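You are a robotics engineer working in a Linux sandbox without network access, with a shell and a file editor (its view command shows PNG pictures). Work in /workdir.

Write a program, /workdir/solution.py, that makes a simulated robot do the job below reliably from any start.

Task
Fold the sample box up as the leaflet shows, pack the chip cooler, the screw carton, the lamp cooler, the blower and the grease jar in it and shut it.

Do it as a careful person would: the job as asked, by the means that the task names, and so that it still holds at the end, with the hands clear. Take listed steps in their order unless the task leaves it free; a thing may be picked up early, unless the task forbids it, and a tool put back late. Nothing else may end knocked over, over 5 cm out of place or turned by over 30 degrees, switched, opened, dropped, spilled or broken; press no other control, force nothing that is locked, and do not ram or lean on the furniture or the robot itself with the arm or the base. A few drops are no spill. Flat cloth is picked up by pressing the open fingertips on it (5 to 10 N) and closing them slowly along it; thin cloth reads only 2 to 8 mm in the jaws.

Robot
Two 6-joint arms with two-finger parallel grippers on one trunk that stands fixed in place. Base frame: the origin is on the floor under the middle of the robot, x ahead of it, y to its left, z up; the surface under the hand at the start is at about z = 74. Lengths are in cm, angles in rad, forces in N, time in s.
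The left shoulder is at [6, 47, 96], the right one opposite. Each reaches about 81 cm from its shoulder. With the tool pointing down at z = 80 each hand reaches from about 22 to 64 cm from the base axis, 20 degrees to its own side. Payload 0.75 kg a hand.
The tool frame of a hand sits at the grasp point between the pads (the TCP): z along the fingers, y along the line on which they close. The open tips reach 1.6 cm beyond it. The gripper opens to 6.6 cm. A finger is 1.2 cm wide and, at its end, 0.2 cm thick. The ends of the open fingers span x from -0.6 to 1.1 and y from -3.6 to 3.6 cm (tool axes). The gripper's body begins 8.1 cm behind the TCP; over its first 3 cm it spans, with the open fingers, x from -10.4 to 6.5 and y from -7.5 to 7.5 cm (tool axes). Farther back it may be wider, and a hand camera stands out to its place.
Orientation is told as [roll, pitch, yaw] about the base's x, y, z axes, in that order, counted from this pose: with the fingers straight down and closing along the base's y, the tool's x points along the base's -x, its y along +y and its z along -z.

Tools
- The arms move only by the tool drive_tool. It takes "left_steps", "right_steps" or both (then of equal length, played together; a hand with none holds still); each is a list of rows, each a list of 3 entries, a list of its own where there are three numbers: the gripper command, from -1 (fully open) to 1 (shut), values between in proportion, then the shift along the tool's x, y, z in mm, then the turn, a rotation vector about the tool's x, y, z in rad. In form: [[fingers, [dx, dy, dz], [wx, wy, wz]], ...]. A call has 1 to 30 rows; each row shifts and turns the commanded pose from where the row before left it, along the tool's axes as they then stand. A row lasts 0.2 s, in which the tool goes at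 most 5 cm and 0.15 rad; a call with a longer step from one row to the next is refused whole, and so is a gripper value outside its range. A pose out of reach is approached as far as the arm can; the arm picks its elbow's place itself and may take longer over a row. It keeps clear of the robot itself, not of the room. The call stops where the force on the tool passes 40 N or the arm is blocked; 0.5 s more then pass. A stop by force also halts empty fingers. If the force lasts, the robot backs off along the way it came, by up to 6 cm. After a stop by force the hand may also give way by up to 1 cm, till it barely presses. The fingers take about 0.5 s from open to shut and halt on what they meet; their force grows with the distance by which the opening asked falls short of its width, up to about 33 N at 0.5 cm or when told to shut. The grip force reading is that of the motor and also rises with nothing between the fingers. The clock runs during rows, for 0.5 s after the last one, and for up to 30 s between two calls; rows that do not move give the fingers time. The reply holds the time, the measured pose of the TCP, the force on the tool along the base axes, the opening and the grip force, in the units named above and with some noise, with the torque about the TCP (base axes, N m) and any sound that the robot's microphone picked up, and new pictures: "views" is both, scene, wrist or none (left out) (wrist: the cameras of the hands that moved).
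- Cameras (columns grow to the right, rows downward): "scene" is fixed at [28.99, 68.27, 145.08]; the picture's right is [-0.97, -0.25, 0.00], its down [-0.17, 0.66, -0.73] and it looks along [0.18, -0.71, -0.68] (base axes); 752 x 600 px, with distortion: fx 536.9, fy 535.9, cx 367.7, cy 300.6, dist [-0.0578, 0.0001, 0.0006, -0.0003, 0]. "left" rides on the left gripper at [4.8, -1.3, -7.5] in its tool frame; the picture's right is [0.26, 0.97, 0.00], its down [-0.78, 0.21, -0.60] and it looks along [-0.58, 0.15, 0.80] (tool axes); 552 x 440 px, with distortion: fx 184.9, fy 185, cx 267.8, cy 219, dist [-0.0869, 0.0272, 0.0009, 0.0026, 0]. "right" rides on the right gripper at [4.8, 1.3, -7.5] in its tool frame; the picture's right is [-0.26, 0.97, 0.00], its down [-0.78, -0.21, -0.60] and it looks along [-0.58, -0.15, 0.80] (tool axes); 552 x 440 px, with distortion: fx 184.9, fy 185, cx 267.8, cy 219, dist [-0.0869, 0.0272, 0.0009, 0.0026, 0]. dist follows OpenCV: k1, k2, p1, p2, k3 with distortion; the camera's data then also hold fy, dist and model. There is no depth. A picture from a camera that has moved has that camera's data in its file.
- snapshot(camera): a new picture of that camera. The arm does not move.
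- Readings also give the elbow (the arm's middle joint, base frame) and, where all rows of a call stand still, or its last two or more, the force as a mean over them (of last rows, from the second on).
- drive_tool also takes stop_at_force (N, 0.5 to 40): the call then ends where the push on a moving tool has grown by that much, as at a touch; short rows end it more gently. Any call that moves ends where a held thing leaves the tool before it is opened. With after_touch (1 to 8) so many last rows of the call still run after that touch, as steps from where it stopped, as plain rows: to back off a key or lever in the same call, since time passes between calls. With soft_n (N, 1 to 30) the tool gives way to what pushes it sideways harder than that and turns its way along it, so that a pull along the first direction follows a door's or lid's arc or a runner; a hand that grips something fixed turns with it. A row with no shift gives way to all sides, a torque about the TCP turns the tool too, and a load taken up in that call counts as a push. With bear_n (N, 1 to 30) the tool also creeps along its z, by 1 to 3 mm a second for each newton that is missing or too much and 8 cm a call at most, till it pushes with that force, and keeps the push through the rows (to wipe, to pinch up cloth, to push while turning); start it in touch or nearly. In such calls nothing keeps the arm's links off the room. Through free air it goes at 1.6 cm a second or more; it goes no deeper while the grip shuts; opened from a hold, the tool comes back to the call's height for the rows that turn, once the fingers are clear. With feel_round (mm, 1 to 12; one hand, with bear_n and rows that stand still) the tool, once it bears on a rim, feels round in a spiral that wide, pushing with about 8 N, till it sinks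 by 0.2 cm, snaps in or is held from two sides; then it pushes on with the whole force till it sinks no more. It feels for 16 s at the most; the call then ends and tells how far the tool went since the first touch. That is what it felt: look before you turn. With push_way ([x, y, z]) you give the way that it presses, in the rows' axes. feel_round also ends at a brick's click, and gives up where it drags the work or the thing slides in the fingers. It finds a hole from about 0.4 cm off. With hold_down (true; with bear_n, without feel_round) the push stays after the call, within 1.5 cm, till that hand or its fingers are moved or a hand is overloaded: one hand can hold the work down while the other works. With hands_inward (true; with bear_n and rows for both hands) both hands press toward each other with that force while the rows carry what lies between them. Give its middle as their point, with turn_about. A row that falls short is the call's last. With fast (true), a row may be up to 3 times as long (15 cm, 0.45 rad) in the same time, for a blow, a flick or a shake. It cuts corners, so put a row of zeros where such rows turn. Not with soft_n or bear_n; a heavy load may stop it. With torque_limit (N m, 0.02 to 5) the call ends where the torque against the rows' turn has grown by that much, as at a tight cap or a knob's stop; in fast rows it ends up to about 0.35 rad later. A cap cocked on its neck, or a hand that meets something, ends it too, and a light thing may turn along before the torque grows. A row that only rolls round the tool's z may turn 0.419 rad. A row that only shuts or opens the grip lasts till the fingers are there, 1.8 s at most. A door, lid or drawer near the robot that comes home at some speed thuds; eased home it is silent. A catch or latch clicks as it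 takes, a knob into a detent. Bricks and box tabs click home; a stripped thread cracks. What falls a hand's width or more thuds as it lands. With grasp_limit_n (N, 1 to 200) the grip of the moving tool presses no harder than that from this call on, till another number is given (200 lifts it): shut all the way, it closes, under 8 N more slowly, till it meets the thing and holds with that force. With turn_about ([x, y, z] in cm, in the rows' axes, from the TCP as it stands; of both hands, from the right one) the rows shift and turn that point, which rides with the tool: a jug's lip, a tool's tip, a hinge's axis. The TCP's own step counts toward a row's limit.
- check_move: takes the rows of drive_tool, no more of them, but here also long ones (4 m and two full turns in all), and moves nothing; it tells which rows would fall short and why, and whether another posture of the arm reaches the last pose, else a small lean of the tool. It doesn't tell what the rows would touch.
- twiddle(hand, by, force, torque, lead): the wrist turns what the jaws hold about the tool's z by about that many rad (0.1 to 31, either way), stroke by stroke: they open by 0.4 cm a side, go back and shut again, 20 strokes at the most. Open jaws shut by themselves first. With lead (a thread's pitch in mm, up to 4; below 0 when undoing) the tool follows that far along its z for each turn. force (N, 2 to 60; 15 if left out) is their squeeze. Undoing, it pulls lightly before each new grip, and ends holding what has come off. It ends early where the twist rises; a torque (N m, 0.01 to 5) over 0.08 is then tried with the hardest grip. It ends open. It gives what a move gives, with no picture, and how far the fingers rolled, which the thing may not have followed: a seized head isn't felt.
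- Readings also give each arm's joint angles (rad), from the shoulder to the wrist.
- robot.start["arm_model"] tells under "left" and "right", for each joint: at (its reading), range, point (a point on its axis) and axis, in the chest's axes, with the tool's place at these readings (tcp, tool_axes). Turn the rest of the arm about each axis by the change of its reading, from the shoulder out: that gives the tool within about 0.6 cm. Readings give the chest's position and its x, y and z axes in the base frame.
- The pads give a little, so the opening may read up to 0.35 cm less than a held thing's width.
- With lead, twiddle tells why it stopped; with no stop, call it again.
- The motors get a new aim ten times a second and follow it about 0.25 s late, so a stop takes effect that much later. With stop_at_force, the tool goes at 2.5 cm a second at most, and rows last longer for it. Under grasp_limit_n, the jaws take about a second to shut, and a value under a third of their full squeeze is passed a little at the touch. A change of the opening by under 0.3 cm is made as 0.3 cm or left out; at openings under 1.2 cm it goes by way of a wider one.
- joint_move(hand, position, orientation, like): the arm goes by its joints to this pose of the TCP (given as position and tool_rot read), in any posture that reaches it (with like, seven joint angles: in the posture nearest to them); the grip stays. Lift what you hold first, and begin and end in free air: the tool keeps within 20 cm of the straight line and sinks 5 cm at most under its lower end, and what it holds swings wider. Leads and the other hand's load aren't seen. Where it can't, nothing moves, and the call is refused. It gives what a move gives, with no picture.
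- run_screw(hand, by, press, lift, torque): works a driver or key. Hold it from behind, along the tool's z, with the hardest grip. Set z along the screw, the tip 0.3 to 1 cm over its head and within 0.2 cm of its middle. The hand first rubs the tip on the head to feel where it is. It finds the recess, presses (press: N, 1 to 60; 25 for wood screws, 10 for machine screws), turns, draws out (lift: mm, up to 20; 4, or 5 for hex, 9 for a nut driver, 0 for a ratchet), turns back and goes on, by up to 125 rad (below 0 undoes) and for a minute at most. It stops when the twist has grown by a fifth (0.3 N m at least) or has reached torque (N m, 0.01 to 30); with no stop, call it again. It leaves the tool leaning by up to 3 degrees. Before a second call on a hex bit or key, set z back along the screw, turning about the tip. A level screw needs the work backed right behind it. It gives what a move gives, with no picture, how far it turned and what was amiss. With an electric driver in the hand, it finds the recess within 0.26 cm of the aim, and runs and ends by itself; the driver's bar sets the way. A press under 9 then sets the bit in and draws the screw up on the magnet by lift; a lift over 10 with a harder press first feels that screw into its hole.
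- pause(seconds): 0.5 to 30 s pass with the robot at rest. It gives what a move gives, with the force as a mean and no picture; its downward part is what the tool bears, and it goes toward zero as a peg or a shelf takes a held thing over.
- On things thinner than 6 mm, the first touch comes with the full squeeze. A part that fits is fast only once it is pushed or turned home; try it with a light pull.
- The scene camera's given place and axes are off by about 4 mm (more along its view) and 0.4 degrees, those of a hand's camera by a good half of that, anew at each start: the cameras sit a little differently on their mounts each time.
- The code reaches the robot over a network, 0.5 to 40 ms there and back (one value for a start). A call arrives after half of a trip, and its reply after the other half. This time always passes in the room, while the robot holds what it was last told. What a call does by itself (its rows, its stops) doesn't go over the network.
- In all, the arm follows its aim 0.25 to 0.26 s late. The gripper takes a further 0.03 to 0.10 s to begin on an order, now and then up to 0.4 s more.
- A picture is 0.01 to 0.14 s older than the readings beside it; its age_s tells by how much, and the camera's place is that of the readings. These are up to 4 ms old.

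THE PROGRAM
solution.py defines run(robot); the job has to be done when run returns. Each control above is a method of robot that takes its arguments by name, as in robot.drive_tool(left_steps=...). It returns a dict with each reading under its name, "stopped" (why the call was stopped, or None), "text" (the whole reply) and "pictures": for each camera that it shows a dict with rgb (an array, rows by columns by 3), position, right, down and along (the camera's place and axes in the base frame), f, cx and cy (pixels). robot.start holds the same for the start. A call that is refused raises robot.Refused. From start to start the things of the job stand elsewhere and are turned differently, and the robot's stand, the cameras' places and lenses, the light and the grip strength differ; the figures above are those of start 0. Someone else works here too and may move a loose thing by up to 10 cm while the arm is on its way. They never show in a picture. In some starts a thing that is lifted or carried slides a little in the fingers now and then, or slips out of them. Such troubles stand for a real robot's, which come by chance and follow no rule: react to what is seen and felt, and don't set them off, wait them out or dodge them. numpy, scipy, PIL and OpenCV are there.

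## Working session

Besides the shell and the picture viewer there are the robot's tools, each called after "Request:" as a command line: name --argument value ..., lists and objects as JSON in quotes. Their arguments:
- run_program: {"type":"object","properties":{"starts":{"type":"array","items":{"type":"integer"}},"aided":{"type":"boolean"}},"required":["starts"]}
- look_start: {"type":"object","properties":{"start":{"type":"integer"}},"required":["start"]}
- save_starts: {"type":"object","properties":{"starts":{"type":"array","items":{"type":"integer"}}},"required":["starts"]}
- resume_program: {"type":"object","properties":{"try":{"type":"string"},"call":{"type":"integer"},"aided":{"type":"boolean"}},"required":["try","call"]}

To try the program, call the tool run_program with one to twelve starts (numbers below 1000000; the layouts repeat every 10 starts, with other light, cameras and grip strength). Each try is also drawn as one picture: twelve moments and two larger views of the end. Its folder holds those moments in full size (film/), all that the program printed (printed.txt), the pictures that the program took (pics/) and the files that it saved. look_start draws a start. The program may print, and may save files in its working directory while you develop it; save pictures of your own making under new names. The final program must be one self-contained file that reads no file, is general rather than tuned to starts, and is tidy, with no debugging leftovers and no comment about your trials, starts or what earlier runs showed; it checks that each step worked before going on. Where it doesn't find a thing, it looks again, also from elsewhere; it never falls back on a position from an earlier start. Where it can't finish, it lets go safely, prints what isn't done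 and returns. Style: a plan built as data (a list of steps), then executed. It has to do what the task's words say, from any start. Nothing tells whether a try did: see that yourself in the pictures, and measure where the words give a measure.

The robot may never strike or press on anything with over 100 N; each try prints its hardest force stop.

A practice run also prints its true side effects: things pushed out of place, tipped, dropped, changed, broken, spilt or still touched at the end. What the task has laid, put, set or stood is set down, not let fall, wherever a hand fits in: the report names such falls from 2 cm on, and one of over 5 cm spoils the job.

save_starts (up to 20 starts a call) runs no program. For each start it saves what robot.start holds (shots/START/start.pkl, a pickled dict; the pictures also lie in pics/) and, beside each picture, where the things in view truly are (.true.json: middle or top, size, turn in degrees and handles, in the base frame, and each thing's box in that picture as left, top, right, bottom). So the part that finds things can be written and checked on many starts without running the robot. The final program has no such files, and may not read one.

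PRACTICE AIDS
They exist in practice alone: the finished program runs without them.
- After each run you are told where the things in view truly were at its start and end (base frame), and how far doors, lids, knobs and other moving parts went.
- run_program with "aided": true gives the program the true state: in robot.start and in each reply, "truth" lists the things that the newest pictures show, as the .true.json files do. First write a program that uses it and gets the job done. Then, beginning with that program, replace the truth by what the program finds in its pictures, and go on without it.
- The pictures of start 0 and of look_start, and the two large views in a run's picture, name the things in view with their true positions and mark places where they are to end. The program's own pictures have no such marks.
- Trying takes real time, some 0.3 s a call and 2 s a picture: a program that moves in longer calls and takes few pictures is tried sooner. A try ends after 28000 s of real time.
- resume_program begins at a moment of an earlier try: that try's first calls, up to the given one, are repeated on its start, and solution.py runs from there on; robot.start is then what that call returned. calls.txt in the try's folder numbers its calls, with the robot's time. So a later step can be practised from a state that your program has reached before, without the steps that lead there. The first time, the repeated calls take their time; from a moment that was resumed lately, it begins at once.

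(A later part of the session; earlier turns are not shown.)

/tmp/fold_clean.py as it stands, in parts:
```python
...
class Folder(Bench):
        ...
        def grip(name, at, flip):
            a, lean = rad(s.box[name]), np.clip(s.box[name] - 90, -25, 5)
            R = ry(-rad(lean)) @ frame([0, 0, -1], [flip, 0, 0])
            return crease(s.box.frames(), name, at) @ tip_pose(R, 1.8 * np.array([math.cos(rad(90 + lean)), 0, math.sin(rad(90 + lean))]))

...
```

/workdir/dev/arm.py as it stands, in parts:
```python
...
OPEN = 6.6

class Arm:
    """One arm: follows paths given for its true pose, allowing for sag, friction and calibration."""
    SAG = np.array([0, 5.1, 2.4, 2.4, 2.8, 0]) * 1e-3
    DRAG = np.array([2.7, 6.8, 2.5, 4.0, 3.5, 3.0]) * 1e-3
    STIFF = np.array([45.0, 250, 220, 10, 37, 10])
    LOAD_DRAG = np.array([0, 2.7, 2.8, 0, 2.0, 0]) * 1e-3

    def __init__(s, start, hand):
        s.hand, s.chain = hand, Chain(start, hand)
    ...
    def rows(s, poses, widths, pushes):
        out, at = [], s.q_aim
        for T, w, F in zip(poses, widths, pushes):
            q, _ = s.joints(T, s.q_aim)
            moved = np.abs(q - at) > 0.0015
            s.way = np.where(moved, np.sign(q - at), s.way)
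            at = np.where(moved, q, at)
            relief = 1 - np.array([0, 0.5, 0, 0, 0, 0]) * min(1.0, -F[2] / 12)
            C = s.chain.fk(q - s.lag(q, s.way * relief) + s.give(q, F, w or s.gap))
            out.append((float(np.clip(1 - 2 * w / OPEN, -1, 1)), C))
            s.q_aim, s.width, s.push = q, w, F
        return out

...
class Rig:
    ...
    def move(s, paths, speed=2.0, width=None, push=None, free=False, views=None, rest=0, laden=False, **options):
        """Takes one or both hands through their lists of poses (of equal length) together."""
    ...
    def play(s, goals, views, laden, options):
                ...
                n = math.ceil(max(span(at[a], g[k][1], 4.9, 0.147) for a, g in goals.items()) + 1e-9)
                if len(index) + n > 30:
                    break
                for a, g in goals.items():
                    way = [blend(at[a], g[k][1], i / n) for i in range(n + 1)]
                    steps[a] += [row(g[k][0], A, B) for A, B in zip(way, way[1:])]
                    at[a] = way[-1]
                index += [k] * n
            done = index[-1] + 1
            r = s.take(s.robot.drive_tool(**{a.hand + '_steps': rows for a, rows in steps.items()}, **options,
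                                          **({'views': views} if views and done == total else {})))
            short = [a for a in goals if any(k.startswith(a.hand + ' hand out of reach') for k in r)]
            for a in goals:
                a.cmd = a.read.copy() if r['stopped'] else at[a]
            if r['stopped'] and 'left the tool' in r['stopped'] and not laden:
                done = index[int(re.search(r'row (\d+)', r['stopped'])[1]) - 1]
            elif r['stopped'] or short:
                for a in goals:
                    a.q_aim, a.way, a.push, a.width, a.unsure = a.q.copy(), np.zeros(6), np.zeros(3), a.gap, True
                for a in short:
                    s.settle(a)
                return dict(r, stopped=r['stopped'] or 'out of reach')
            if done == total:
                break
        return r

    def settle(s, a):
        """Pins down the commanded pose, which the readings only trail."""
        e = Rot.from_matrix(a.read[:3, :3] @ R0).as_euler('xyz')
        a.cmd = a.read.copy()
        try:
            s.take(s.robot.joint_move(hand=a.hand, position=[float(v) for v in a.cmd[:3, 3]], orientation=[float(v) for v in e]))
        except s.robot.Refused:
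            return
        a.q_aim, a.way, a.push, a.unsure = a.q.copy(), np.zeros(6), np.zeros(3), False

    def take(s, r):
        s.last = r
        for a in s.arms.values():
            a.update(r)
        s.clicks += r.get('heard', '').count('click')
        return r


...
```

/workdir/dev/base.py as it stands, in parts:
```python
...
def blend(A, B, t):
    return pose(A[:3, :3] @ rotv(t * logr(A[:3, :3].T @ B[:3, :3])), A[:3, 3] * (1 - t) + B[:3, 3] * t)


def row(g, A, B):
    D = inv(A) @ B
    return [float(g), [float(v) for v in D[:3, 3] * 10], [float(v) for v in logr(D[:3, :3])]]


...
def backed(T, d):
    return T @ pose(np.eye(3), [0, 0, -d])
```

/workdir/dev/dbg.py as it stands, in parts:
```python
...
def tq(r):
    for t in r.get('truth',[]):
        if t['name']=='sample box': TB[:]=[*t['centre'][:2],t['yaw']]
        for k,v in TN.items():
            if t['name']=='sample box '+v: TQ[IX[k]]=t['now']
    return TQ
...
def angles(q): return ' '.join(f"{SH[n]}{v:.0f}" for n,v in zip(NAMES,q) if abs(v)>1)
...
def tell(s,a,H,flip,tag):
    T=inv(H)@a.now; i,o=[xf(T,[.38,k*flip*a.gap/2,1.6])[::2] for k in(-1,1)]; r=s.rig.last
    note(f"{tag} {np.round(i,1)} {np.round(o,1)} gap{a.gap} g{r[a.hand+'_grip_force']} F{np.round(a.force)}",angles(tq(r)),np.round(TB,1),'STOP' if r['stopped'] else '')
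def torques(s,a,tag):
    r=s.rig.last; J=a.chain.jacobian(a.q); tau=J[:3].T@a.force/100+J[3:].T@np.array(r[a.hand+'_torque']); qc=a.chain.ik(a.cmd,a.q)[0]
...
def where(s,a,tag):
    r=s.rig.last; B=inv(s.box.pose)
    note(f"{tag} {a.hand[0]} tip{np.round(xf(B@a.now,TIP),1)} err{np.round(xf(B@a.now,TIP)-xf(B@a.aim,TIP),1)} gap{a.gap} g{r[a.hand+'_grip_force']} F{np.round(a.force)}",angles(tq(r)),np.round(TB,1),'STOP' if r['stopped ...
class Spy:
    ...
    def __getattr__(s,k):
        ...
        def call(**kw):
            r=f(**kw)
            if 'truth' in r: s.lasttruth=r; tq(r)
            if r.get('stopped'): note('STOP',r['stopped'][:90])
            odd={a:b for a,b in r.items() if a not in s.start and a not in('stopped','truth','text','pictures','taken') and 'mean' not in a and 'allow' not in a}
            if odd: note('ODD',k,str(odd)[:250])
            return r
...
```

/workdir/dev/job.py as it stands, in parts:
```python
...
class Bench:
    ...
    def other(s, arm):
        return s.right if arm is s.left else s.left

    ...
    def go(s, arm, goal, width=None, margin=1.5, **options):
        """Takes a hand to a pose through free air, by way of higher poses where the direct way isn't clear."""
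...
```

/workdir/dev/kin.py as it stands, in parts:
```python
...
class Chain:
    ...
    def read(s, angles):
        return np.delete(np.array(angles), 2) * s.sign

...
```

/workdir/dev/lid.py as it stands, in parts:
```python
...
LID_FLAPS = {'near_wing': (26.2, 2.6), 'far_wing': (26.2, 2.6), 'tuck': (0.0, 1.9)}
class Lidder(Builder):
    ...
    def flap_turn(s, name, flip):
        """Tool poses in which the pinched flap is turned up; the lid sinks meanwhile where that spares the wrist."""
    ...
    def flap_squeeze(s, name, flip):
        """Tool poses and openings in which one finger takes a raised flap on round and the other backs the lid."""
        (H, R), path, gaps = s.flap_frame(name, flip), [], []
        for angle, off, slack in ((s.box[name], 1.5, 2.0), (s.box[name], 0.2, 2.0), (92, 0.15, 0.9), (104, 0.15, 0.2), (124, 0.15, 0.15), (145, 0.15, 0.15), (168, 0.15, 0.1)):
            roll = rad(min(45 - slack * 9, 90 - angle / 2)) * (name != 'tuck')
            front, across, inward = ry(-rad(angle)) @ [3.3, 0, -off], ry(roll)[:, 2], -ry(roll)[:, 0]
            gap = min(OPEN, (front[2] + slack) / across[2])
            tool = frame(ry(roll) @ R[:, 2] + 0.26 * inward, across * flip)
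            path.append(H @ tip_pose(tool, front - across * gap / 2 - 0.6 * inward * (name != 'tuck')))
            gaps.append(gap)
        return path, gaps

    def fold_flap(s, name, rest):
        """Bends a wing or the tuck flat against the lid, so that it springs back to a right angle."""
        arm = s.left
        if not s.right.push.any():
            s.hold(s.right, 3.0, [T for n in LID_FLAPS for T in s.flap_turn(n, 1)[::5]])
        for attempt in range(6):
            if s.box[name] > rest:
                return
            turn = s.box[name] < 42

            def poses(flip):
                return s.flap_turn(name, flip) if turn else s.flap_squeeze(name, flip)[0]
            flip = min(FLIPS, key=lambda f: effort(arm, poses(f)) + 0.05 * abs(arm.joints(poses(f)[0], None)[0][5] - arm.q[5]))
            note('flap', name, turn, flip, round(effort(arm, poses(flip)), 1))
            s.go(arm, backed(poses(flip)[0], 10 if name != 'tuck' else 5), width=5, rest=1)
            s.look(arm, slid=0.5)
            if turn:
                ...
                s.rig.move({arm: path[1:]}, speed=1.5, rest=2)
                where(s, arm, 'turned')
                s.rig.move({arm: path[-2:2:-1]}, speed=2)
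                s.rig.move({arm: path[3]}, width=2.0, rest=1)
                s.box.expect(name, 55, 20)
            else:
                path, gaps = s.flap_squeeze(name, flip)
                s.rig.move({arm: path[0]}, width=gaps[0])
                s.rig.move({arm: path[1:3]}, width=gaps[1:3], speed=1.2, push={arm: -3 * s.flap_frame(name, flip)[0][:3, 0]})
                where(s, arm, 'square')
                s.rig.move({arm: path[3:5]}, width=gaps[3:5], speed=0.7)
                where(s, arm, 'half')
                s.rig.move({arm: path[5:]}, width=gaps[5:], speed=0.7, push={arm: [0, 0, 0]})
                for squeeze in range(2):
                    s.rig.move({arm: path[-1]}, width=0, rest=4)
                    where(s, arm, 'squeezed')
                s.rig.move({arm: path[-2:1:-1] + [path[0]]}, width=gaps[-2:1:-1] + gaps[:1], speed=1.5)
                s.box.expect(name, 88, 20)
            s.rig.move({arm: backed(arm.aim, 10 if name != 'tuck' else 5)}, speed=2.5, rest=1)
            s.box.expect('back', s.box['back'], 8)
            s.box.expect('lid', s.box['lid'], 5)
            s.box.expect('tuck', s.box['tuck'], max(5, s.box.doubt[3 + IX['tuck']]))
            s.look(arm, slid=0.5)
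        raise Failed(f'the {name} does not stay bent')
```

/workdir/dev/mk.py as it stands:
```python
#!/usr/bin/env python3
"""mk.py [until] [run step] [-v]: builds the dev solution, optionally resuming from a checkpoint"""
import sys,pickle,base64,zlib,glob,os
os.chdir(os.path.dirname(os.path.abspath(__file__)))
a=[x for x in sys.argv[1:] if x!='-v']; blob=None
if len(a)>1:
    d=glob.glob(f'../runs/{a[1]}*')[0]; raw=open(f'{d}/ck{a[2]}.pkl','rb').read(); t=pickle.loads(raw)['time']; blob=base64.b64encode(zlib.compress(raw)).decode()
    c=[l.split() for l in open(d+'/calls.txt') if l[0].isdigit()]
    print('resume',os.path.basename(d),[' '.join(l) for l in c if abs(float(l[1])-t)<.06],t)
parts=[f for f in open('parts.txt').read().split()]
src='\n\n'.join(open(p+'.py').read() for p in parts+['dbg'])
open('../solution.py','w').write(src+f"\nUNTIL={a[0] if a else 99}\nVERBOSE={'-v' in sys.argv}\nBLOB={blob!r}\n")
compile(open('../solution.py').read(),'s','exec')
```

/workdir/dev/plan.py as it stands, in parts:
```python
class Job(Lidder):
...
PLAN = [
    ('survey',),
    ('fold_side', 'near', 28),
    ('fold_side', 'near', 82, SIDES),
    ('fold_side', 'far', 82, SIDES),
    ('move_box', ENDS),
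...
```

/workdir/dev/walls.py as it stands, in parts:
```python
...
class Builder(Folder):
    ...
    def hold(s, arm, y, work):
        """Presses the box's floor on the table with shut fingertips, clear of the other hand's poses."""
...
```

Request:
resume_program --try "066_start1" --call 674 --aided true

```text
start 1: the program ran to its end; ended at 1190 s after 109 calls; force stops 0; side effects: sample box back is still touched; picture: runs/067_start1/film.png
truly, at the start (base frame, cm): sample box middle [42.0, 3.9, 74.1], turned 13.0 degrees; chip cooler middle [36.5, -21.9, 75.2], turned -65.0 degrees; sample box inside top [42.0, 4.0, 74.3], turned 13.0 degrees; screw carton middle [42.6, -34.2, 75.1], turned -107.0 degrees; lamp cooler middle [46.3, -25.4, 75.2], turned -98.0 degrees; blower middle [60.3, -19.6, 75.0], turned -125.0 degrees; grease jar middle [57.0, -35.9, 75.4], turned -105.0 degrees; sample box left side middle [29.6, 1.0, 74.1], turned to 0.0 degrees (shut 90.0, open 0.0); sample box left back ear middle [27.1, 11.9, 74.1], turned to 0.0 degrees (shut 90.0, open 0.0); sample box left front ear middle [32.1, -9.9, 74.1], turned to -0.0 degrees (shut 90.0, open 0.0); sample box back wall middle [39.5, 14.8, 74.1], turned to -0.0 degrees (shut 90.0, open 0.0); sample box front wall middle [44.5, -7.1, 74.1], turned to -0.0 degrees (shut 90.0, open 0.0); sample box wall top middle [45.2, -9.9, 74.1], turned to -0.0 degrees (shut 90.0, open 0.0); sample box left lid wing middle [25.6, 23.0, 74.1], turned to 0.0 degrees (shut 90.0, open 0.0); sample box inner wall middle [45.8, -12.6, 74.1], turned to -0.0 degrees (shut 90.0, open 0.0); sample box lid middle [37.1, 25.3, 74.1], turned to -0.0 degrees (shut 90.0, open 0.0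)
truly, at the end (base frame, cm): sample box middle [42.2, -7.4, 77.0], turned 9.0 degrees; sample box inside top [42.1, -7.2, 77.1], turned 9.0 degrees; screw carton middle [42.6, -34.2, 75.1], turned -107.0 degrees; lamp cooler middle [46.3, -25.4, 75.2], turned -98.0 degrees; blower middle [60.3, -19.6, 75.0], turned -125.0 degrees; grease jar middle [57.0, -35.9, 75.4], turned -105.0 degrees; sample box back wall middle [40.6, 3.2, 74.3], turned to 22.8 degrees (shut 90.0, open 0.0); sample box left back ear middle [33.5, 0.5, 76.6], turned to 81.8 degrees (shut 90.0, open 0.0); sample box right back ear middle [48.1, 2.6, 76.6], turned to 84.6 degrees (shut 90.0, open 0.0); sample box lid middle [39.0, 13.5, 76.8], turned to 13.3 degrees (shut 90.0, open 0.0); sample box lid flap middle [37.8, 22.0, 81.0], turned to 50.6 degrees (shut 90.0, open 0.0); sample box left side middle [32.0, -8.1, 79.4], turned to 88.6 degrees (shut 90.0, open 0.0); sample box left lid wing middle [29.8, 11.8, 78.7], turned to 99.8 degrees (shut 90.0, open 0.0); sample box right side middle [52.1, -5.0, 79.4], turned to 88.8 degrees (shut 90.0, open 0.0); sample box right lid wing middle [50.4, 15.3, 77.5], turned to 20.8 degrees (shut 90.0, open 0.0); sample box inner wall middle [43.2, -13.9, 82.2], turned to 100.2 degrees (shut 90.0, open 0.0)
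truly, parts that move: sample box left side turns from 90 (shut) to 0 (open) degrees: 0 at the start, 0 to 89.6 on the way, 88.6 at the end; sample box left back ear turns from 90 (shut) to 0 (open) degrees: 0 at the start, 0 to 89.2 on the way, 81.8 at the end; sample box left front ear turns from 90 (shut) to 0 (open) degrees: -0 at the start, -0 to -0 on the way, -0 at the end; sample box back wall turns from 90 (shut) to 0 (open) degrees: -0 at the start, -0.2 to 84.9 on the way, 22.8 at the end; sample box front wall turns from 90 (shut) to 0 (open) degrees: -0 at the start, -0 to 89.6 on the way, 89.6 at the end; sample box wall top turns from 90 (shut) to 0 (open) degrees: -0 at the start, -0 to 79 on the way, 78.9 at the end; sample box left lid wing turns from 90 (shut) to 0 (open) degrees: 0 at the start, 0 to 172 on the way, 99.8 at the end; sample box inner wall turns from 90 (shut) to 0 (open) degrees: -0 at the start, -0 to 100.2 on the way, 100.2 at the end
```

```bash
cd /workdir/dev; cat > l <<'E'
#!/bin/bash
W=${W:-230} $(dirname $0)/n $1 | sed 's/n[89]. f[89]. nF[89]. fF[89]. //g; s/F[89]. R[78]. I[0-9]* //g; s/nB8. fB8. //g'
E
chmod +x l; ./l
```

```text
/workdir/runs/067_start1
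1036 == 12 fold_flap near_wing 84
1036 hold right 0.7 tilt 22
1041 look#0 407 0.95 [42. -0.5 -0.4] K28 L-2 T1 | d[-0.3 -0. -0.4] K27 fW1 T1
1046 held r tip[-2.2 2.9 0.3] err[-0.2 -0.1 -0.] gap0.0 g19.9 F[7. 3. 18.] K27 fW1 T1 [42.3 -0.5 0.] 
1046 flap near_wing True -1 0.0
1049 look#1 316 0.79 [42. -0.6 -0.4] K27 L-2 T3 | d[-0.2 -0.1 -0.4] K27 fW1 T1
1053 pinched l tip[-12.3 24.4 7.6] err[-0. -0. -0.2] gap0.19 g26.2 F[-4. 1. 4.] K27 fW1 T1 [42.2 -0.5 0.] 
1058 turned l tip[-9.4 23.5 9.6] err[-0.4 0.1 -0.4] gap0.21 g26.0 F[-10. 2. 5.] K30 L-7 nW102 fW1 T-19 [42.2 -0.5 0.] 
1064 look#2 323 0.68 [41.9 -0.6 -0.2] K30 L-4 nW51 T-4 | d[-0.2 0. -0.2] K29 L-7 nW52 fW1 T-6
1064 flap near_wing False -1 0.2
1069 look#3 238 0.61 [41.9 -0.7 -0.1] K29 L-4 nW51 T-5 | d[-0.2 -0.1 -0.1] K29 L-7 nW52 fW1 T-6
1072 square l tip[-7.7 24.4 8.7] err[0.9 0.4 0.1] gap5.15 g1.4 F[-10. -3. -6.] K29 L-2 nW113 fW1 T-6 [42.1 -0.6 0.] 
1074 half l tip[-6.7 24.4 8.9] err[1. 0.5 0.1] gap3.34 g1.6 F[-6. 3. -9.] K28 L-2 nW137 fW1 T-4 [42.1 -0.6 0.] 
1074 STOP row 8 (left hand): the held thing left the tool; the commanded pose is now the 
1074 ODD drive_tool {'row 8 (left hand)': 'the held thing left the tool; the commanded pose is now the measured one'}
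1079 squeezed l tip[-6.6 24.3 8.6] err[0.4 0.1 0.5] gap0.72 g23.6 F[4. 4. -3.] K30 L-2 nW172 fW1 T-4 [42.1 -0.6 0.] 
1081 squeezed l tip[-6.7 24.3 8.6] err[0.3 0.1 0.5] gap0.72 g22.9 F[3. 1. -2.] K30 L-3 nW172 fW1 T-4 [42. -0.7 0.] 
1085 look#4 238 0.55 [41.8 -0.9 -0.6] K28 L-3 nW99 T-4 | d[-0.2 -0.1 0.4] K28 L-3 nW100 fW1 T-4
1085 == 13 fold_flap far_wing 84
1085 flap far_wing True -1 0.0
1089 look#5 265 0.72 [41.7 -0.8 -0.7] K28 L-2 nW99 T-6 | d[-0.3 -0. 0.3] K28 L-3 nW100 fW1 T-4
1093 pinched l tip[12.5 24.2 8.4] err[0.2 -0.1 0.6] gap0.21 g26.0 F[-11. 1. 5.] K30 L-3 nW100 T-4 [42. -0.8 -1.] 
1098 turned l tip[9.1 23.1 10.7] err[0.1 -0.1 0.6] gap0.21 g25.7 F[14. -2. -7.] K28 L-2 nW100 fW103 T-8 [42. -0.8 -1.] 
1103 look#6 230 0.73 [41.7 -0.7 -0.7] K28 L-2 nW99 fW52 T-7 | d[-0.3 -0. 0.3] K28 L-2 nW100 fW52 T-6
1103 flap far_wing False -1 0.1
1108 look#7 245 0.68 [41.7 -0.7 -0.8] K28 L-2 nW99 fW52 T-6 | d[-0.3 -0. 0.2] K28 L-2 nW100 fW52 T-6
1112 square l tip[7.7 23.7 8.8] err[-0.9 -0.3 0.2] gap5.11 g0.9 F[16. 1. -8.] K27 L-1 nW100 fW51 T-6 [41.3 -0.7 4.] 
1112 STOP row 2 (left hand): the held thing left the tool; the commanded pose is now the 
1112 ODD drive_tool {'row 2 (left hand)': 'the held thing left the tool; the commanded pose is now the measured one'}
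1114 half l tip[7. 23.5 9.3] err[-0.7 -0.4 0.5] gap3.33 g0.0 F[-3. 0. -6.] K29 L-1 nW100 fW40 T-6 [41.1 -1.2 8.] 
1119 squeezed l tip[7.2 24.1 9.] err[0.2 -0.1 0.8] gap0.25 g26.1 F[14. -2. -2.] K34 L-1 nW100 fW3 T-6 [41.2 -1.7 11.] 
1120 squeezed l tip[7.2 24.1 9.] err[0.2 -0.1 0.8] gap0.25 g26.5 F[13. -1. -3.] K34 L-1 nW100 fW3 T-6 [41.2 -1.7 11.] 
1124 look#8 214 0.34 [41.5 -1.5 5.5] K31 L-2 nW99 fW99 T-9 | d[0.3 0.2 -5.5] K30 L-2 nW100 fW21 T-6
1124 == 14 fold_flap tuck 80
1124 flap tuck True -1 0.0
1128 look#9 167 0.47 [41. -1.7 11.2] K31 L-4 nW98 fW93 T-9 | d[-0.2 0. 0.2] K30 L-2 nW100 fW21 T-6
1132 pinched l tip[0.3 29.1 11.1] err[0.3 -0.2 0.3] gap0.21 g25.9 F[3. -1. 4.] K30 L-1 nW100 fW21 T-9 [41.2 -1.7 11.] 
1137 turned l tip[0.2 27.2 10.2] err[0.2 -0.1 0.5] gap0.21 g26.0 F[-10. 11. 2.] K24 nW100 fW21 T101 [41.2 -1.6 12.] 
1141 look#10 252 0.71 [40.8 -1.3 11.5] K32 L-8 nW97 fW86 T52 | d[-0.4 0.3 -0.5] K26 nW100 fW21 T51
1141 flap tuck False 1 0.0
1151 look#11 225 0.71 [41. -1.7 11.9] K31 L-7 nW97 fW99 T52 | d[-0.2 -0.1 -0.1] K26 nW100 fW21 T51
1153 square l tip[-0.4 27.1 10.6] err[-0.4 -0.5 0.4] gap4.33 g0.1 F[-7. 2. 6.] K35 nW100 fW21 T52 [41.2 -1.8 12.] 
1155 half l tip[-0.3 25.5 10.1] err[-0.3 -0.4 0.5] gap2.98 g0.0 F[-9. 3. 6.] K36 nW100 fW21 T51 [41.3 -2. 12.] 
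1158 squeezed l tip[0.1 24.7 8.6] err[0.1 -0.2 0.4] gap0.0 g20.6 F[-5. 2. 4.] K31 nW100 fW21 T51 [41.3 -2. 12.] 
1159 squeezed l tip[0.1 24.7 8.6] err[0.1 -0.2 0.4] gap0.0 g20.8 F[-6. 2. 2.] K31 nW100 fW21 T51 [41.3 -2. 12.] 
1163 look#12 129 0.49 [41. -2. 11.5] K34 L-5 nW97 fW98 T51 | d[-0.3 -0. -0.5] K30 nW100 fW21 T50
1163 flap tuck False 1 0.0
1165 look#13 311 0.73 [41. -2. 11.7] K34 L-5 nW98 fW105 T51 | d[-0.3 0. -0.3] K30 nW100 fW21 T50
1168 square l tip[-0.3 26.3 12.1] err[-0.3 -0.4 0.4] gap4.2 g0.0 F[-9. 3. 4.] K39 nW100 fW21 T52 [41.3 -2.2 12.] 
1169 half l tip[-0.3 24.7 11.4] err[-0.3 -0.4 0.4] gap2.98 g0.0 F[-7. 5. 5.] K37 nW100 fW21 T51 [41.6 -3.8 11.] 
1172 squeezed l tip[0.1 24. 9.9] err[0.1 -0.2 0.5] gap0.0 g20.4 F[-8. 3. 4.] K29 nW100 fW21 T51 [42. -5.4 11.] 
1174 squeezed l tip[0.2 24. 9.9] err[0.2 -0.2 0.5] gap0.0 g20.2 F[-6. 3. 5.] K29 nW100 fW21 T51 [42. -5.4 11.] 
1177 look#14 166 0.67 [41.8 -5.4 11.] K37 L-10 nW97 fW109 T53 | d[-0.2 -0. -0.] K30 nW100 fW21 T51
1177 flap tuck False 1 0.1
1178 look#15 284 0.78 [41.8 -5.4 10.9] K38 L-10 nW96 fW114 T53 | d[-0.2 0. -0.1] K30 nW100 fW21 T51
1181 square l tip[-0.3 26.2 12.2] err[-0.3 -0.4 0.4] gap4.2 g0.0 F[-8. 5. 5.] K39 nW100 fW21 T52 [42. -5.6 11.] 
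1182 half l tip[0.5 24.9 12.2] err[0.5 -0.1 1.2] gap3.1 g2.5 F[-13. 21. 17.] K38 L3 nW100 fW21 T51 [42. -6.2 9.] 
1186 squeezed l tip[0.5 24.1 10.2] err[0.5 -0.1 0.7] gap0.0 g19.8 F[-5. 7. 7.] K23 L36 nW100 fW21 T51 [42.2 -7.3 9.] 
1187 squeezed l tip[0.5 24. 10.3] err[0.5 -0.1 0.7] gap0.0 g19.9 F[-5. 7. 8.] K23 L36 nW100 fW21 T51 [42.2 -7.4 9.] 
1190 look#16 157 0.45 [41.9 -6.1 8.9] K27 L-19 nW98 fW116 T84 | d[-0.3 1.3 -0.1] K23 L13 nW100 fW21 T51
```

```bash
cd /workdir/dev; python3 - <<'E'
s=open('dbg.py').read()
s=s.replace("""F{np.round(a.force)}",angles(tq(r)),np.round(TB,1),'STOP' if r['stopped'] else '')
class""","""F{np.round(a.force)}"+(f" o{s.other(a).force[2]:.0f}/{s.other(a).read[2,3]:.2f}" if s.other(a).push.any() else ''),angles(tq(r)),np.round(TB,1),'STOP' if r['stopped'] else '')
class""")
s=s.replace("and 'allow' not in a}","and 'allow' not in a and not a.startswith('row ')}")
open('dbg.py','w').write(s)
E
./mk.py 13 066 12
```

```text
resume 066_start1 ['674 1036.3 s drive_tool'] 1036.3
```

Request:
resume_program --try "066_start1" --call 674 --aided true

```text
start 1: the program ran to its end; ended at 1084 s after 32 calls; force stops 0; side effects: sample box is still touched; picture: runs/068_start1/film.png
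truly, at the start (base frame, cm): sample box middle [42.0, 3.9, 74.1], turned 13.0 degrees; chip cooler middle [36.5, -21.9, 75.2], turned -65.0 degrees; sample box inside top [42.0, 4.0, 74.3], turned 13.0 degrees; screw carton middle [42.6, -34.2, 75.1], turned -107.0 degrees; lamp cooler middle [46.3, -25.4, 75.2], turned -98.0 degrees; blower middle [60.3, -19.6, 75.0], turned -125.0 degrees; grease jar middle [57.0, -35.9, 75.4], turned -105.0 degrees; sample box left side middle [29.6, 1.0, 74.1], turned to 0.0 degrees (shut 90.0, open 0.0); sample box left back ear middle [27.1, 11.9, 74.1], turned to 0.0 degrees (shut 90.0, open 0.0); sample box left front ear middle [32.1, -9.9, 74.1], turned to -0.0 degrees (shut 90.0, open 0.0); sample box back wall middle [39.5, 14.8, 74.1], turned to -0.0 degrees (shut 90.0, open 0.0); sample box front wall middle [44.5, -7.1, 74.1], turned to -0.0 degrees (shut 90.0, open 0.0); sample box wall top middle [45.2, -9.9, 74.1], turned to -0.0 degrees (shut 90.0, open 0.0); sample box left lid wing middle [25.6, 23.0, 74.1], turned to 0.0 degrees (shut 90.0, open 0.0); sample box inner wall middle [45.8, -12.6, 74.1], turned to -0.0 degrees (shut 90.0, open 0.0); sample box lid middle [37.1, 25.3, 74.1], turned to -0.0 degrees (shut 90.0, open 0.0)
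truly, at the end (base frame, cm): sample box middle [42.0, -0.6, 74.1], turned 0.0 degrees; chip cooler middle [36.5, -21.9, 75.2], turned -65.0 degrees; sample box inside top [42.0, -0.4, 74.3], turned 0.0 degrees; screw carton middle [42.6, -34.2, 75.1], turned -107.0 degrees; lamp cooler middle [46.3, -25.4, 75.2], turned -98.0 degrees; blower middle [60.3, -19.6, 75.0], turned -125.0 degrees; grease jar middle [57.0, -35.9, 75.4], turned -105.0 degrees; sample box left back ear middle [34.7, 8.1, 76.8], turned to 82.3 degrees (shut 90.0, open 0.0); sample box left side middle [31.8, -0.6, 76.7], turned to 88.6 degrees (shut 90.0, open 0.0); sample box back wall middle [42.1, 10.3, 75.3], turned to 26.4 degrees (shut 90.0, open 0.0); sample box inner wall middle [42.0, -8.6, 76.9], turned to 100.1 degrees (shut 90.0, open 0.0); sample box right back ear middle [49.4, 7.9, 76.8], turned to 85.3 degrees (shut 90.0, open 0.0); sample box wall top middle [42.0, -9.0, 79.3], turned to 79.0 degrees (shut 90.0, open 0.0); sample box right side middle [52.2, -0.6, 76.7], turned to 88.8 degrees (shut 90.0, open 0.0); sample box lid flap middle [42.1, 29.4, 84.1], turned to -4.0 degrees (shut 90.0, open 0.0); sample box left lid wing middle [32.6, 19.5, 81.8], turned to 98.0 degrees (shut 90.0, open 0.0)
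truly, parts that move: sample box left side turns from 90 (shut) to 0 (open) degrees: 0 at the start, 0 to 88.8 on the way, 88.6 at the end; sample box left back ear turns from 90 (shut) to 0 (open) degrees: 0 at the start, 0 to 82.9 on the way, 82.3 at the end; sample box left front ear turns from 90 (shut) to 0 (open) degrees: -0 at the start, -0 to 89.6 on the way, 89.6 at the end; sample box back wall turns from 90 (shut) to 0 (open) degrees: -0 at the start, -0 to 30.8 on the way, 26.4 at the end; sample box front wall turns from 90 (shut) to 0 (open) degrees: -0 at the start, -0 to 89.6 on the way, 89.5 at the end; sample box wall top turns from 90 (shut) to 0 (open) degrees: -0 at the start, -0 to 79 on the way, 79 at the end; sample box left lid wing turns from 90 (shut) to 0 (open) degrees: 0 at the start, 0 to 172 on the way, 98 at the end; sample box inner wall turns from 90 (shut) to 0 (open) degrees: -0 at the start, -0 to 100.1 on the way, 100.1 at the end
```

```bash
cd /workdir/dev; ./l | tail -9; grep -h -i "commanded" ../runs/068*/calls.txt | head -3
```

```text
1058 turned l tip[-9.4 23.5 9.6] err[-0.4 0.1 -0.3] gap0.21 g26.0 F[-8. 2. 4.] o20/75.83 K30 L-7 nW102 fW1 T-19 [42.2 -0.5 0.] 
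1064 look#2 351 0.68 [41.9 -0.6 -0.2] K30 L-4 nW51 T-3 | d[-0.2 0. -0.2] K29 L-7 nW52 fW1 T-6
1064 flap near_wing False -1 0.2
1069 look#3 238 0.59 [41.9 -0.7 -0.1] K29 L-4 nW51 T-5 | d[-0.2 -0.1 -0.1] K29 L-7 nW52 fW1 T-6
1073 square l tip[-7.7 24.4 8.6] err[0.8 0.4 0.1] gap5.15 g1.3 F[-10. -2. -7.] o20/75.82 K29 L-2 nW111 fW1 T-6 [42.1 -0.6 0.] 
1074 half l tip[-6.5 24.4 8.9] err[1.1 0.5 0.1] gap3.36 g1.4 F[-0. 1. -11.] o20/75.82 K28 L-2 nW138 fW1 T-5 [42.1 -0.6 0.] 
1078 squeezed l tip[-6.5 24.5 8.3] err[0.5 0.3 0.2] gap0.7 g19.3 F[6. 2. -4.] o21/75.82 K29 L-2 nW172 fW1 T-5 [42.1 -0.6 0.] 
1080 squeezed l tip[-6.5 24.5 8.3] err[0.5 0.3 0.3] gap0.7 g19.1 F[5. 2. -3.] o22/75.82 K29 L-2 nW172 fW1 T-5 [42.1 -0.6 0.] 
1084 look#4 229 0.52 [41.8 -0.7 0.1] K28 L-3 nW97 T-4 | d[-0.2 -0.1 0.1] K26 L-2 nW98 fW1 T-4
```

```bash
cd /workdir/dev; cat > exp.py <<'E'
def exp(s):
    a=s.left
    s.hold(s.right, 3.0, [T for n in LID_FLAPS for T in s.flap_turn(n, 1)[::5]])
    p=s.flap_turn('near_wing',-1)
    s.go(a,backed(p[0],10),width=5); where(s,a,'a')
    s.rig.move({a:p[0]}); s.rig.move({a:p[:1]*4},width=np.linspace(3.6,0,4),grasp_limit_n=3,rest=1); where(s,a,'b')
    s.rig.move({a:backed(p[0],6)},speed=1); where(s,a,'c')
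    s.rig.move({a:backed(p[0],10)},speed=1,rest=2); where(s,a,'d')
    s.rig.move({a:backed(p[0],16)},speed=1,stop_at_force=0.5); where(s,a,'e')
    s.rig.move({a:a.aim},rest=3); where(s,a,'f')
Job.exp=exp
PLAN[12]=('exp',)
E
cp parts.txt parts.bak; echo "$(cat parts.bak) exp" > parts.txt; ./mk.py 13 066 12; cp parts.bak parts.txt
```

```text
resume 066_start1 ['674 1036.3 s drive_tool'] 1036.3
```

Request:
resume_program --try "066_start1" --call 674 --aided true

```text
start 1: the program ran to its end; ended at 1063 s after 16 calls; force stops 0; side effects: none; picture: runs/069_start1/film.png
truly, at the start (base frame, cm): sample box middle [42.0, 3.9, 74.1], turned 13.0 degrees; chip cooler middle [36.5, -21.9, 75.2], turned -65.0 degrees; sample box inside top [42.0, 4.0, 74.3], turned 13.0 degrees; screw carton middle [42.6, -34.2, 75.1], turned -107.0 degrees; lamp cooler middle [46.3, -25.4, 75.2], turned -98.0 degrees; blower middle [60.3, -19.6, 75.0], turned -125.0 degrees; grease jar middle [57.0, -35.9, 75.4], turned -105.0 degrees; sample box left side middle [29.6, 1.0, 74.1], turned to 0.0 degrees (shut 90.0, open 0.0); sample box left back ear middle [27.1, 11.9, 74.1], turned to 0.0 degrees (shut 90.0, open 0.0); sample box left front ear middle [32.1, -9.9, 74.1], turned to -0.0 degrees (shut 90.0, open 0.0); sample box back wall middle [39.5, 14.8, 74.1], turned to -0.0 degrees (shut 90.0, open 0.0); sample box front wall middle [44.5, -7.1, 74.1], turned to -0.0 degrees (shut 90.0, open 0.0); sample box wall top middle [45.2, -9.9, 74.1], turned to -0.0 degrees (shut 90.0, open 0.0); sample box left lid wing middle [25.6, 23.0, 74.1], turned to 0.0 degrees (shut 90.0, open 0.0); sample box inner wall middle [45.8, -12.6, 74.1],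 turned to -0.0 degrees (shut 90.0, open 0.0); sample box lid middle [37.1, 25.3, 74.1], turned to -0.0 degrees (shut 90.0, open 0.0)
truly, at the end (base frame, cm): sample box middle [42.1, -0.5, 74.1], turned -1.0 degrees; chip cooler middle [36.5, -21.9, 75.2], turned -65.0 degrees; sample box inside top [42.1, -0.3, 74.3], turned -1.0 degrees; screw carton middle [42.6, -34.2, 75.1], turned -107.0 degrees; lamp cooler middle [46.3, -25.4, 75.2], turned -98.0 degrees; blower middle [60.3, -19.6, 75.0], turned -125.0 degrees; grease jar middle [57.0, -35.9, 75.4], turned -105.0 degrees; sample box left back ear middle [34.8, 8.3, 76.8], turned to 82.3 degrees (shut 90.0, open 0.0); sample box left side middle [31.9, -0.4, 76.7], turned to 88.8 degrees (shut 90.0, open 0.0); sample box back wall middle [42.2, 10.5, 75.3], turned to 27.5 degrees (shut 90.0, open 0.0); sample box inner wall middle [42.0, -8.5, 76.9], turned to 100.1 degrees (shut 90.0, open 0.0); sample box left front ear middle [34.7, -8.8, 76.8], turned to 89.6 degrees (shut 90.0, open 0.0); sample box wall top middle [42.0, -8.8, 79.3], turned to 79.0 degrees (shut 90.0, open 0.0); sample box right back ear middle [49.5, 8.0, 76.8], turned to 85.2 degrees (shut 90.0, open 0.0); sample box right side middle [52.3, -0.6, 76.7], turned to 88.8 degrees (shut 90.0, open 0.0); sample box lid flap middle [42.4, 29.1, 84.8], turned to 1.3 degrees (shut 90.0, open 0.0)
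truly, parts that move: sample box left side turns from 90 (shut) to 0 (open) degrees: 0 at the start, 0 to 88.8 on the way, 88.8 at the end; sample box left back ear turns from 90 (shut) to 0 (open) degrees: 0 at the start, 0 to 82.3 on the way, 82.3 at the end; sample box left front ear turns from 90 (shut) to 0 (open) degrees: -0 at the start, -0 to 89.6 on the way, 89.6 at the end; sample box back wall turns from 90 (shut) to 0 (open) degrees: -0 at the start, -0 to 27.5 on the way, 27.5 at the end; sample box front wall turns from 90 (shut) to 0 (open) degrees: -0 at the start, -0 to 89.6 on the way, 89.6 at the end; sample box wall top turns from 90 (shut) to 0 (open) degrees: -0 at the start, -0 to 79 on the way, 79 at the end; sample box left lid wing turns from 90 (shut) to 0 (open) degrees: 0 at the start, 0 to 0.3 on the way, 0.3 at the end; sample box inner wall turns from 90 (shut) to 0 (open) degrees: -0 at the start, -0 to 100.1 on the way, 100.1 at the end
```

```bash
cd /workdir/dev; ./l | tail -9
```

```text
1055 b l tip[-12.1 24.3 7.8] err[0.1 -0. -0.1] gap0.27 g4.4 F[-4. -1. 4.] o20/75.82 K27 fW1 T1 [42.2 -0.5 0.] 
1055 STOP row 6 (left hand): the held thing left the tool; the commanded pose is now the 
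1055 ODD drive_tool {'row 6 (left hand)': 'the held thing left the tool; the commanded pose is now the measured one'}
1058 c l tip[-12.2 29.8 10.8] err[0. 0.1 0.2] gap0.0 g20.2 F[3. -1. -9.] o1/75.85 K28 fW1 T1 [42.1 -0.5 -1.] 
1059 d l tip[-12.3 33.3 12.5] err[-0. 0. 0.2] gap0.0 g20.3 F[-2. -2. -9.] o-0/75.87 K28 fW1 T1 [42.1 -0.5 -1.] 
1059 STOP row 6 (left hand): the force on the tool changed by as much as was asked; the c
1059 ODD drive_tool {'row 6 (left hand)': "the force on the tool changed by as much as was asked; the commanded pose now lies on the row's line, as far along as the tool got"}
1062 e l tip[-12.2 37.3 14.6] err[0. 0. 0.] gap0.0 g20.2 F[1. 3. 0.] o-0/75.88 K28 fW1 T1 [42.1 -0.5 -1.] STOP
1063 f l tip[-12.1 37.2 14.6] err[0.1 -0.1 0.1] gap0.0 g20.0 F[8. 2. -4.] o-0/75.90 K28 fW1 T1 [42.1 -0.5 -1.] 
```

```bash
cd /workdir/dev; python3 - <<'E'
s=open('arm.py').read()
s=s.replace('''            done = index[-1] + 1
            r = s.take(''','''            done, idle = index[-1] + 1, {a: a.read for a in s.arms.values() if a not in goals}
            r = s.take(''')
s=s.replace('''                a.cmd = a.read.copy() if r['stopped'] else at[a]
''','''                a.cmd, a.unsure = (a.read.copy(), True) if r['stopped'] else (at[a], a.unsure)
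            for a in idle if r['stopped'] else ():
                s.renew(a, idle[a])
''')
s=s.replace('''                    a.q_aim, a.way, a.push, a.width, a.unsure = a.q.copy(), np.zeros(6), np.zeros(3), a.gap, True
''','''                    a.q_aim, a.way, a.push, a.width = a.q.copy(), np.zeros(6), np.zeros(3), a.gap
''')
s=s.replace('''    def settle(s, a):''','''    def renew(s, a, measured):
        """Gives an idle hand its commanded pose back, which a stop of the other hand has set to the measured one."""
        way = [blend(measured, a.cmd, t) for t in np.linspace(0, 1, 4)]
        r = s.take(s.robot.drive_tool(**{a.hand + '_steps': [row(grip(a.width), A, B) for A, B in zip(way, way[1:])]}))
        if r['stopped']:
            a.cmd, a.unsure = a.read.copy(), True

    def settle(s, a):''')
s=s.replace("out.append((float(np.clip(1 - 2 * w / OPEN, -1, 1)), C))","out.append((grip(w), C))")
s=s.replace('''class Arm:''','''def grip(width):
    return float(np.clip(1 - 2 * width / OPEN, -1, 1))


class Arm:''',1)
open('arm.py','w').write(s)
s=open('lid.py').read()
s=s.replace("(145, 0.15, 0.15), (168, 0.15, 0.1))","(145, 0.15, 0.15), (160, 0.15, 0.1))")
s=s.replace('''                for squeeze in range(2):
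                    s.rig.move({arm: path[-1]}, width=0, rest=4)
                    where(s, arm, 'squeezed')
''','''                s.rig.move({arm: path[-1]}, width=gaps[-1] - 0.3 * attempt, rest=4)
                where(s, arm, 'squeezed')
''')
s=s.replace("push={arm: -3 * s.flap","push={arm: -2 * s.flap")
s=s.replace("if s.box[name] > rest:\n                return\n            turn","if s.box[name] > rest:\n                return\n            turn")
open('lid.py','w').write(s)
E
./mk.py 15 066 12
```

```text
resume 066_start1 ['674 1036.3 s drive_tool'] 1036.3
```

Request:
resume_program --try "066_start1" --call 674 --aided true

```text
start 1: the program ran to its end; ended at 1182 s after 105 calls; force stops 0; side effects: sample box is still touched; picture: runs/070_start1/film.png
truly, at the start (base frame, cm): sample box middle [42.0, 3.9, 74.1], turned 13.0 degrees; chip cooler middle [36.5, -21.9, 75.2], turned -65.0 degrees; sample box inside top [42.0, 4.0, 74.3], turned 13.0 degrees; screw carton middle [42.6, -34.2, 75.1], turned -107.0 degrees; lamp cooler middle [46.3, -25.4, 75.2], turned -98.0 degrees; blower middle [60.3, -19.6, 75.0], turned -125.0 degrees; grease jar middle [57.0, -35.9, 75.4], turned -105.0 degrees; sample box left side middle [29.6, 1.0, 74.1], turned to 0.0 degrees (shut 90.0, open 0.0); sample box left back ear middle [27.1, 11.9, 74.1], turned to 0.0 degrees (shut 90.0, open 0.0); sample box left front ear middle [32.1, -9.9, 74.1], turned to -0.0 degrees (shut 90.0, open 0.0); sample box back wall middle [39.5, 14.8, 74.1], turned to -0.0 degrees (shut 90.0, open 0.0); sample box front wall middle [44.5, -7.1, 74.1], turned to -0.0 degrees (shut 90.0, open 0.0); sample box wall top middle [45.2, -9.9, 74.1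], turned to -0.0 degrees (shut 90.0, open 0.0); sample box left lid wing middle [25.6, 23.0, 74.1], turned to 0.0 degrees (shut 90.0, open 0.0); sample box inner wall middle [45.8, -12.6, 74.1], turned to -0.0 degrees (shut 90.0, open 0.0); sample box lid middle [37.1, 25.3, 74.1], turned to -0.0 degrees (shut 90.0, open 0.0)
truly, at the end (base frame, cm): sample box middle [41.3, 0.4, 74.1], turned 10.0 degrees; chip cooler middle [36.5, -21.9, 75.2], turned -65.0 degrees; sample box inside top [41.3, 0.5, 74.3], turned 10.0 degrees; screw carton middle [42.6, -34.2, 75.1], turned -107.0 degrees; lamp cooler middle [46.3, -25.4, 75.2], turned -98.0 degrees; blower middle [60.3, -19.6, 75.0], turned -125.0 degrees; grease jar middle [57.0, -35.9, 75.4], turned -105.0 degrees; sample box left back ear middle [32.5, 7.6, 76.8], turned to 82.5 degrees (shut 90.0, open 0.0); sample box left side middle [31.3, -1.5, 76.7], turned to 88.6 degrees (shut 90.0, open 0.0); sample box back wall middle [39.4, 11.1, 75.4], turned to 29.5 degrees (shut 90.0, open 0.0); sample box inner wall middle [42.7, -7.5, 76.9], turned to 100.1 degrees (shut 90.0, open 0.0); sample box right back ear middle [47.1, 10.1, 76.8], turned to 85.1 degrees (shut 90.0, open 0.0); sample box wall top middle [42.8, -7.9, 79.3], turned to 78.9 degrees (shut 90.0, open 0.0); sample box right side middle [51.4, 2.2, 76.7], turned to 88.8 degrees (shut 90.0, open 0.0); sample box right lid wing middle [48.6, 21.7, 82.2], turned to 51.7 degrees (shut 90.0, open 0.0); sample box lid flap middle [36.1, 29.1, 85.5], turned to -4.2 degrees (shut 90.0, open 0.0)
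truly, parts that move: sample box left side turns from 90 (shut) to 0 (open) degrees: 0 at the start, 0 to 88.8 on the way, 88.6 at the end; sample box left back ear turns from 90 (shut) to 0 (open) degrees: 0 at the start, 0 to 84.8 on the way, 82.5 at the end; sample box left front ear turns from 90 (shut) to 0 (open) degrees: -0 at the start, -0 to 89.6 on the way, 89.6 at the end; sample box back wall turns from 90 (shut) to 0 (open) degrees: -0 at the start, -0 to 40.9 on the way, 29.5 at the end; sample box front wall turns from 90 (shut) to 0 (open) degrees: -0 at the start, -0 to 89.6 on the way, 89.6 at the end; sample box wall top turns from 90 (shut) to 0 (open) degrees: -0 at the start, -0 to 79 on the way, 78.9 at the end; sample box left lid wing turns from 90 (shut) to 0 (open) degrees: 0 at the start, 0 to 166.1 on the way, 94.7 at the end; sample box inner wall turns from 90 (shut) to 0 (open) degrees: -0 at the start, -0 to 100.1 on the way, 100.1 at the end
FAILED the far_wing does not stay bent
```

```bash
cd /workdir/dev; ./l | tail -n +7
```

```text
1049 look#1 308 0.79 [42. -0.6 -0.4] K27 L-2 T4 | d[-0.2 -0.1 -0.4] K27 fW1 T1
1053 pinched l tip[-12.3 24.4 7.5] err[-0. -0. -0.2] gap0.19 g26.2 F[-3. 2. 5.] o19/75.83 K26 fW1 T1 [42.2 -0.5 0.] 
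1058 turned l tip[-9.4 23.4 9.6] err[-0.4 0.1 -0.4] gap0.21 g26.0 F[-8. 2. 4.] o19/75.83 K30 L-7 nW102 fW1 T-19 [42.2 -0.5 0.] 
1064 look#2 354 0.68 [41.9 -0.6 -0.2] K30 L-5 nW51 T-4 | d[-0.2 -0. -0.2] K29 L-7 nW51 fW1 T-6
1064 flap near_wing False -1 0.2
1069 look#3 232 0.59 [41.9 -0.8 -0.1] K29 L-4 nW51 T-4 | d[-0.2 -0.2 -0.1] K29 L-7 nW51 fW1 T-6
1072 square l tip[-8.3 24.2 8.5] err[0.3 0.2 0.] gap5.15 g1.2 F[-10. -3. -5.] o19/75.82 K29 L-2 nW102 fW1 T-6 [42.1 -0.6 0.] 
1074 half l tip[-7.2 24.1 8.8] err[0.5 0.2 0.1] gap3.44 g1.6 F[-2. 2. -4.] o20/75.82 K28 L-2 nW130 fW1 T-6 [42.1 -0.6 0.] 
1074 STOP row 7 (left hand): the held thing left the tool; the commanded pose is now the 
1074 ODD drive_tool {'row 7 (left hand)': 'the held thing left the tool; the commanded pose is now the measured one'}
1080 squeezed l tip[-6.9 24.2 8.7] err[0.2 -0. 0.5] gap1.1 g3.5 F[3. 2. -3.] o13/75.83 K30 L-2 nW166 fW1 T-6 [42. -0.6 0.] 
1085 look#4 233 0.57 [41.8 -0.8 0.] K29 L-4 nW94 T-5 | d[-0.2 -0.1 0.] K28 L-2 nW95 fW1 T-6
1085 == 13 fold_flap far_wing 84
1085 flap far_wing True -1 0.0
1089 look#5 268 0.69 [41.8 -0.7 -0.1] K29 L-3 nW94 T-7 | d[-0.2 -0. -0.1] K28 L-2 nW95 fW1 T-6
1093 pinched l tip[12.3 24.4 7.8] err[0. 0. -0.1] gap0.19 g26.0 F[-13. 2. 4.] o15/75.82 K28 L-2 nW95 T-6 [42. -0.7 0.] 
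1098 turned l tip[8.9 23.3 10.] err[-0.1 0.1 -0.1] gap0.21 g26.3 F[16. -1. -8.] o13/75.82 K27 nW95 fW103 T-11 [41.9 -0.7 0.] 
1103 look#6 230 0.68 [41.7 -0.7 0.2] K28 L-3 nW94 fW52 T-6 | d[-0.2 0. 0.2] K27 nW95 fW52 T-6
1103 flap far_wing False -1 0.1
1108 look#7 317 0.62 [41.7 -0.7 0.3] K28 L-3 nW94 fW52 T-5 | d[-0.2 -0. 0.3] K27 nW95 fW52 T-6
1112 square l tip[7.6 23.8 8.] err[-1. -0.2 -0.4] gap5.34 g0.0 F[15. -0. -9.] o15/75.84 K37 nW95 fW52 T-6 [41.9 -0.7 0.] 
1114 half l tip[6.9 23.9 8.2] err[-0.8 -0.1 -0.4] gap3.38 g0.6 F[11. -0. -7.] o15/75.82 K38 nW95 fW52 T-6 [41.9 -0.7 0.] 
1117 squeezed l tip[7.3 24.5 8.2] err[0.2 0.3 0.1] gap1.12 g0.6 F[6. 2. -5.] o15/75.85 K36 nW95 fW52 T-6 [41.6 -0.5 2.] 
1121 look#8 320 0.56 [41.4 -0.5 2.4] K28 L1 nW94 fW52 T-7 | d[-0.2 0. 0.4] K30 nW95 fW52 T-6
1121 flap far_wing False -1 0.0
1123 look#9 297 0.53 [41.4 -0.5 2.5] K29 nW94 fW52 T-6 | d[-0.2 -0. 0.5] K30 nW95 fW52 T-6
1127 square l tip[7.8 23.4 9.] err[-0.8 -0.1 -0.2] gap5.28 g0.4 F[14. -0. -9.] o16/75.84 K40 nW95 fW52 T-6 [41.6 -0.5 2.] 
1129 half l tip[7. 23.3 9.2] err[-0.7 -0.1 -0.3] gap3.31 g0.6 F[2. 1. -6.] o17/75.85 K41 nW95 fW52 T-6 [41.6 -0.5 2.] 
1133 squeezed l tip[7.6 23.9 9.3] err[0.5 0.2 0.4] gap0.84 g0.4 F[6. 1. -5.] o17/75.81 K39 nW95 fW52 T-5 [41.5 -0.2 4.] 
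1137 look#10 312 0.53 [41.3 -0.3 4.5] K29 nW94 fW53 T-4 | d[-0.2 -0.1 0.5] K30 nW95 fW52 T-5
1137 flap far_wing False -1 0.0
1139 look#11 294 0.52 [41.3 -0.3 4.5] K29 nW94 fW53 T-5 | d[-0.2 -0.1 0.5] K30 nW95 fW52 T-5
1143 square l tip[7.7 23.4 8.8] err[-0.9 -0.2 -0.4] gap5.34 g0.1 F[13. 1. -9.] o17/75.81 K40 nW95 fW52 T-5 [41.5 -0.2 4.] 
1144 half l tip[7. 23.4 9.1] err[-0.7 -0.1 -0.3] gap3.36 g0.5 F[1. 1. -6.] o17/75.81 K41 nW95 fW52 T-5 [41.5 -0.2 4.] 
1148 squeezed l tip[7.7 24. 9.2] err[0.6 0.2 0.3] gap0.44 g0.6 F[9. 1. -5.] o16/75.82 K38 nW95 fW52 T-5 [41.4 0. 6.] 
1152 look#12 355 0.55 [41.2 -0.1 6.3] K29 nW94 fW53 T-5 | d[-0.2 -0.1 0.3] K30 nW95 fW52 T-5
1152 flap far_wing False -1 0.0
1154 look#13 274 0.51 [41.2 -0.1 6.4] K29 nW94 fW53 T-5 | d[-0.2 -0.1 0.4] K30 nW95 fW52 T-5
1158 square l tip[7.8 23.4 8.8] err[-0.8 -0.3 -0.4] gap5.09 g0.1 F[13. 0. -8.] o17/75.82 K40 nW95 fW52 T-5 [41.4 0. 6.] 
1160 half l tip[7. 23.3 9.2] err[-0.7 -0.2 -0.2] gap3.33 g0.4 F[5. 0. -7.] o19/75.82 K41 nW95 fW52 T-5 [41.4 0. 6.] 
1163 squeezed l tip[7.7 24. 9.2] err[0.6 0.2 0.4] gap0.23 g0.2 F[6. 2. -6.] o17/75.81 K38 nW95 fW52 T-5 [41.3 0.2 8.] 
1167 look#14 298 0.53 [41.2 0.2 8.4] K29 nW94 fW53 T-4 | d[-0.2 -0. 0.4] K30 nW95 fW52 T-5
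1167 flap far_wing False -1 0.0
1169 look#15 257 0.52 [41.2 0.2 8.4] K29 nW94 fW54 T-4 | d[-0.2 -0. 0.4] K30 nW95 fW52 T-5
1173 square l tip[7.8 23.4 8.9] err[-0.8 -0.2 -0.3] gap5.13 g0.0 F[11. 0. -9.] o16/75.81 K40 nW95 fW52 T-5 [41.4 0.2 8.] 
1174 half l tip[6.9 23.3 9.1] err[-0.8 -0.2 -0.3] gap3.36 g0.7 F[3. 2. -7.] o17/75.81 K41 nW95 fW52 T-5 [41.4 0.2 8.] 
1178 squeezed l tip[7.8 23.9 9.2] err[0.7 0.2 0.3] gap0.0 g18.3 F[6. 2. -5.] o18/75.82 K37 nW95 fW52 T-4 [41.3 0.4 10.] 
1182 look#16 303 0.55 [41.2 0.3 10.4] K29 nW94 fW53 T-4 | d[-0.1 -0.1 0.4] K30 nW95 fW52 T-4
```

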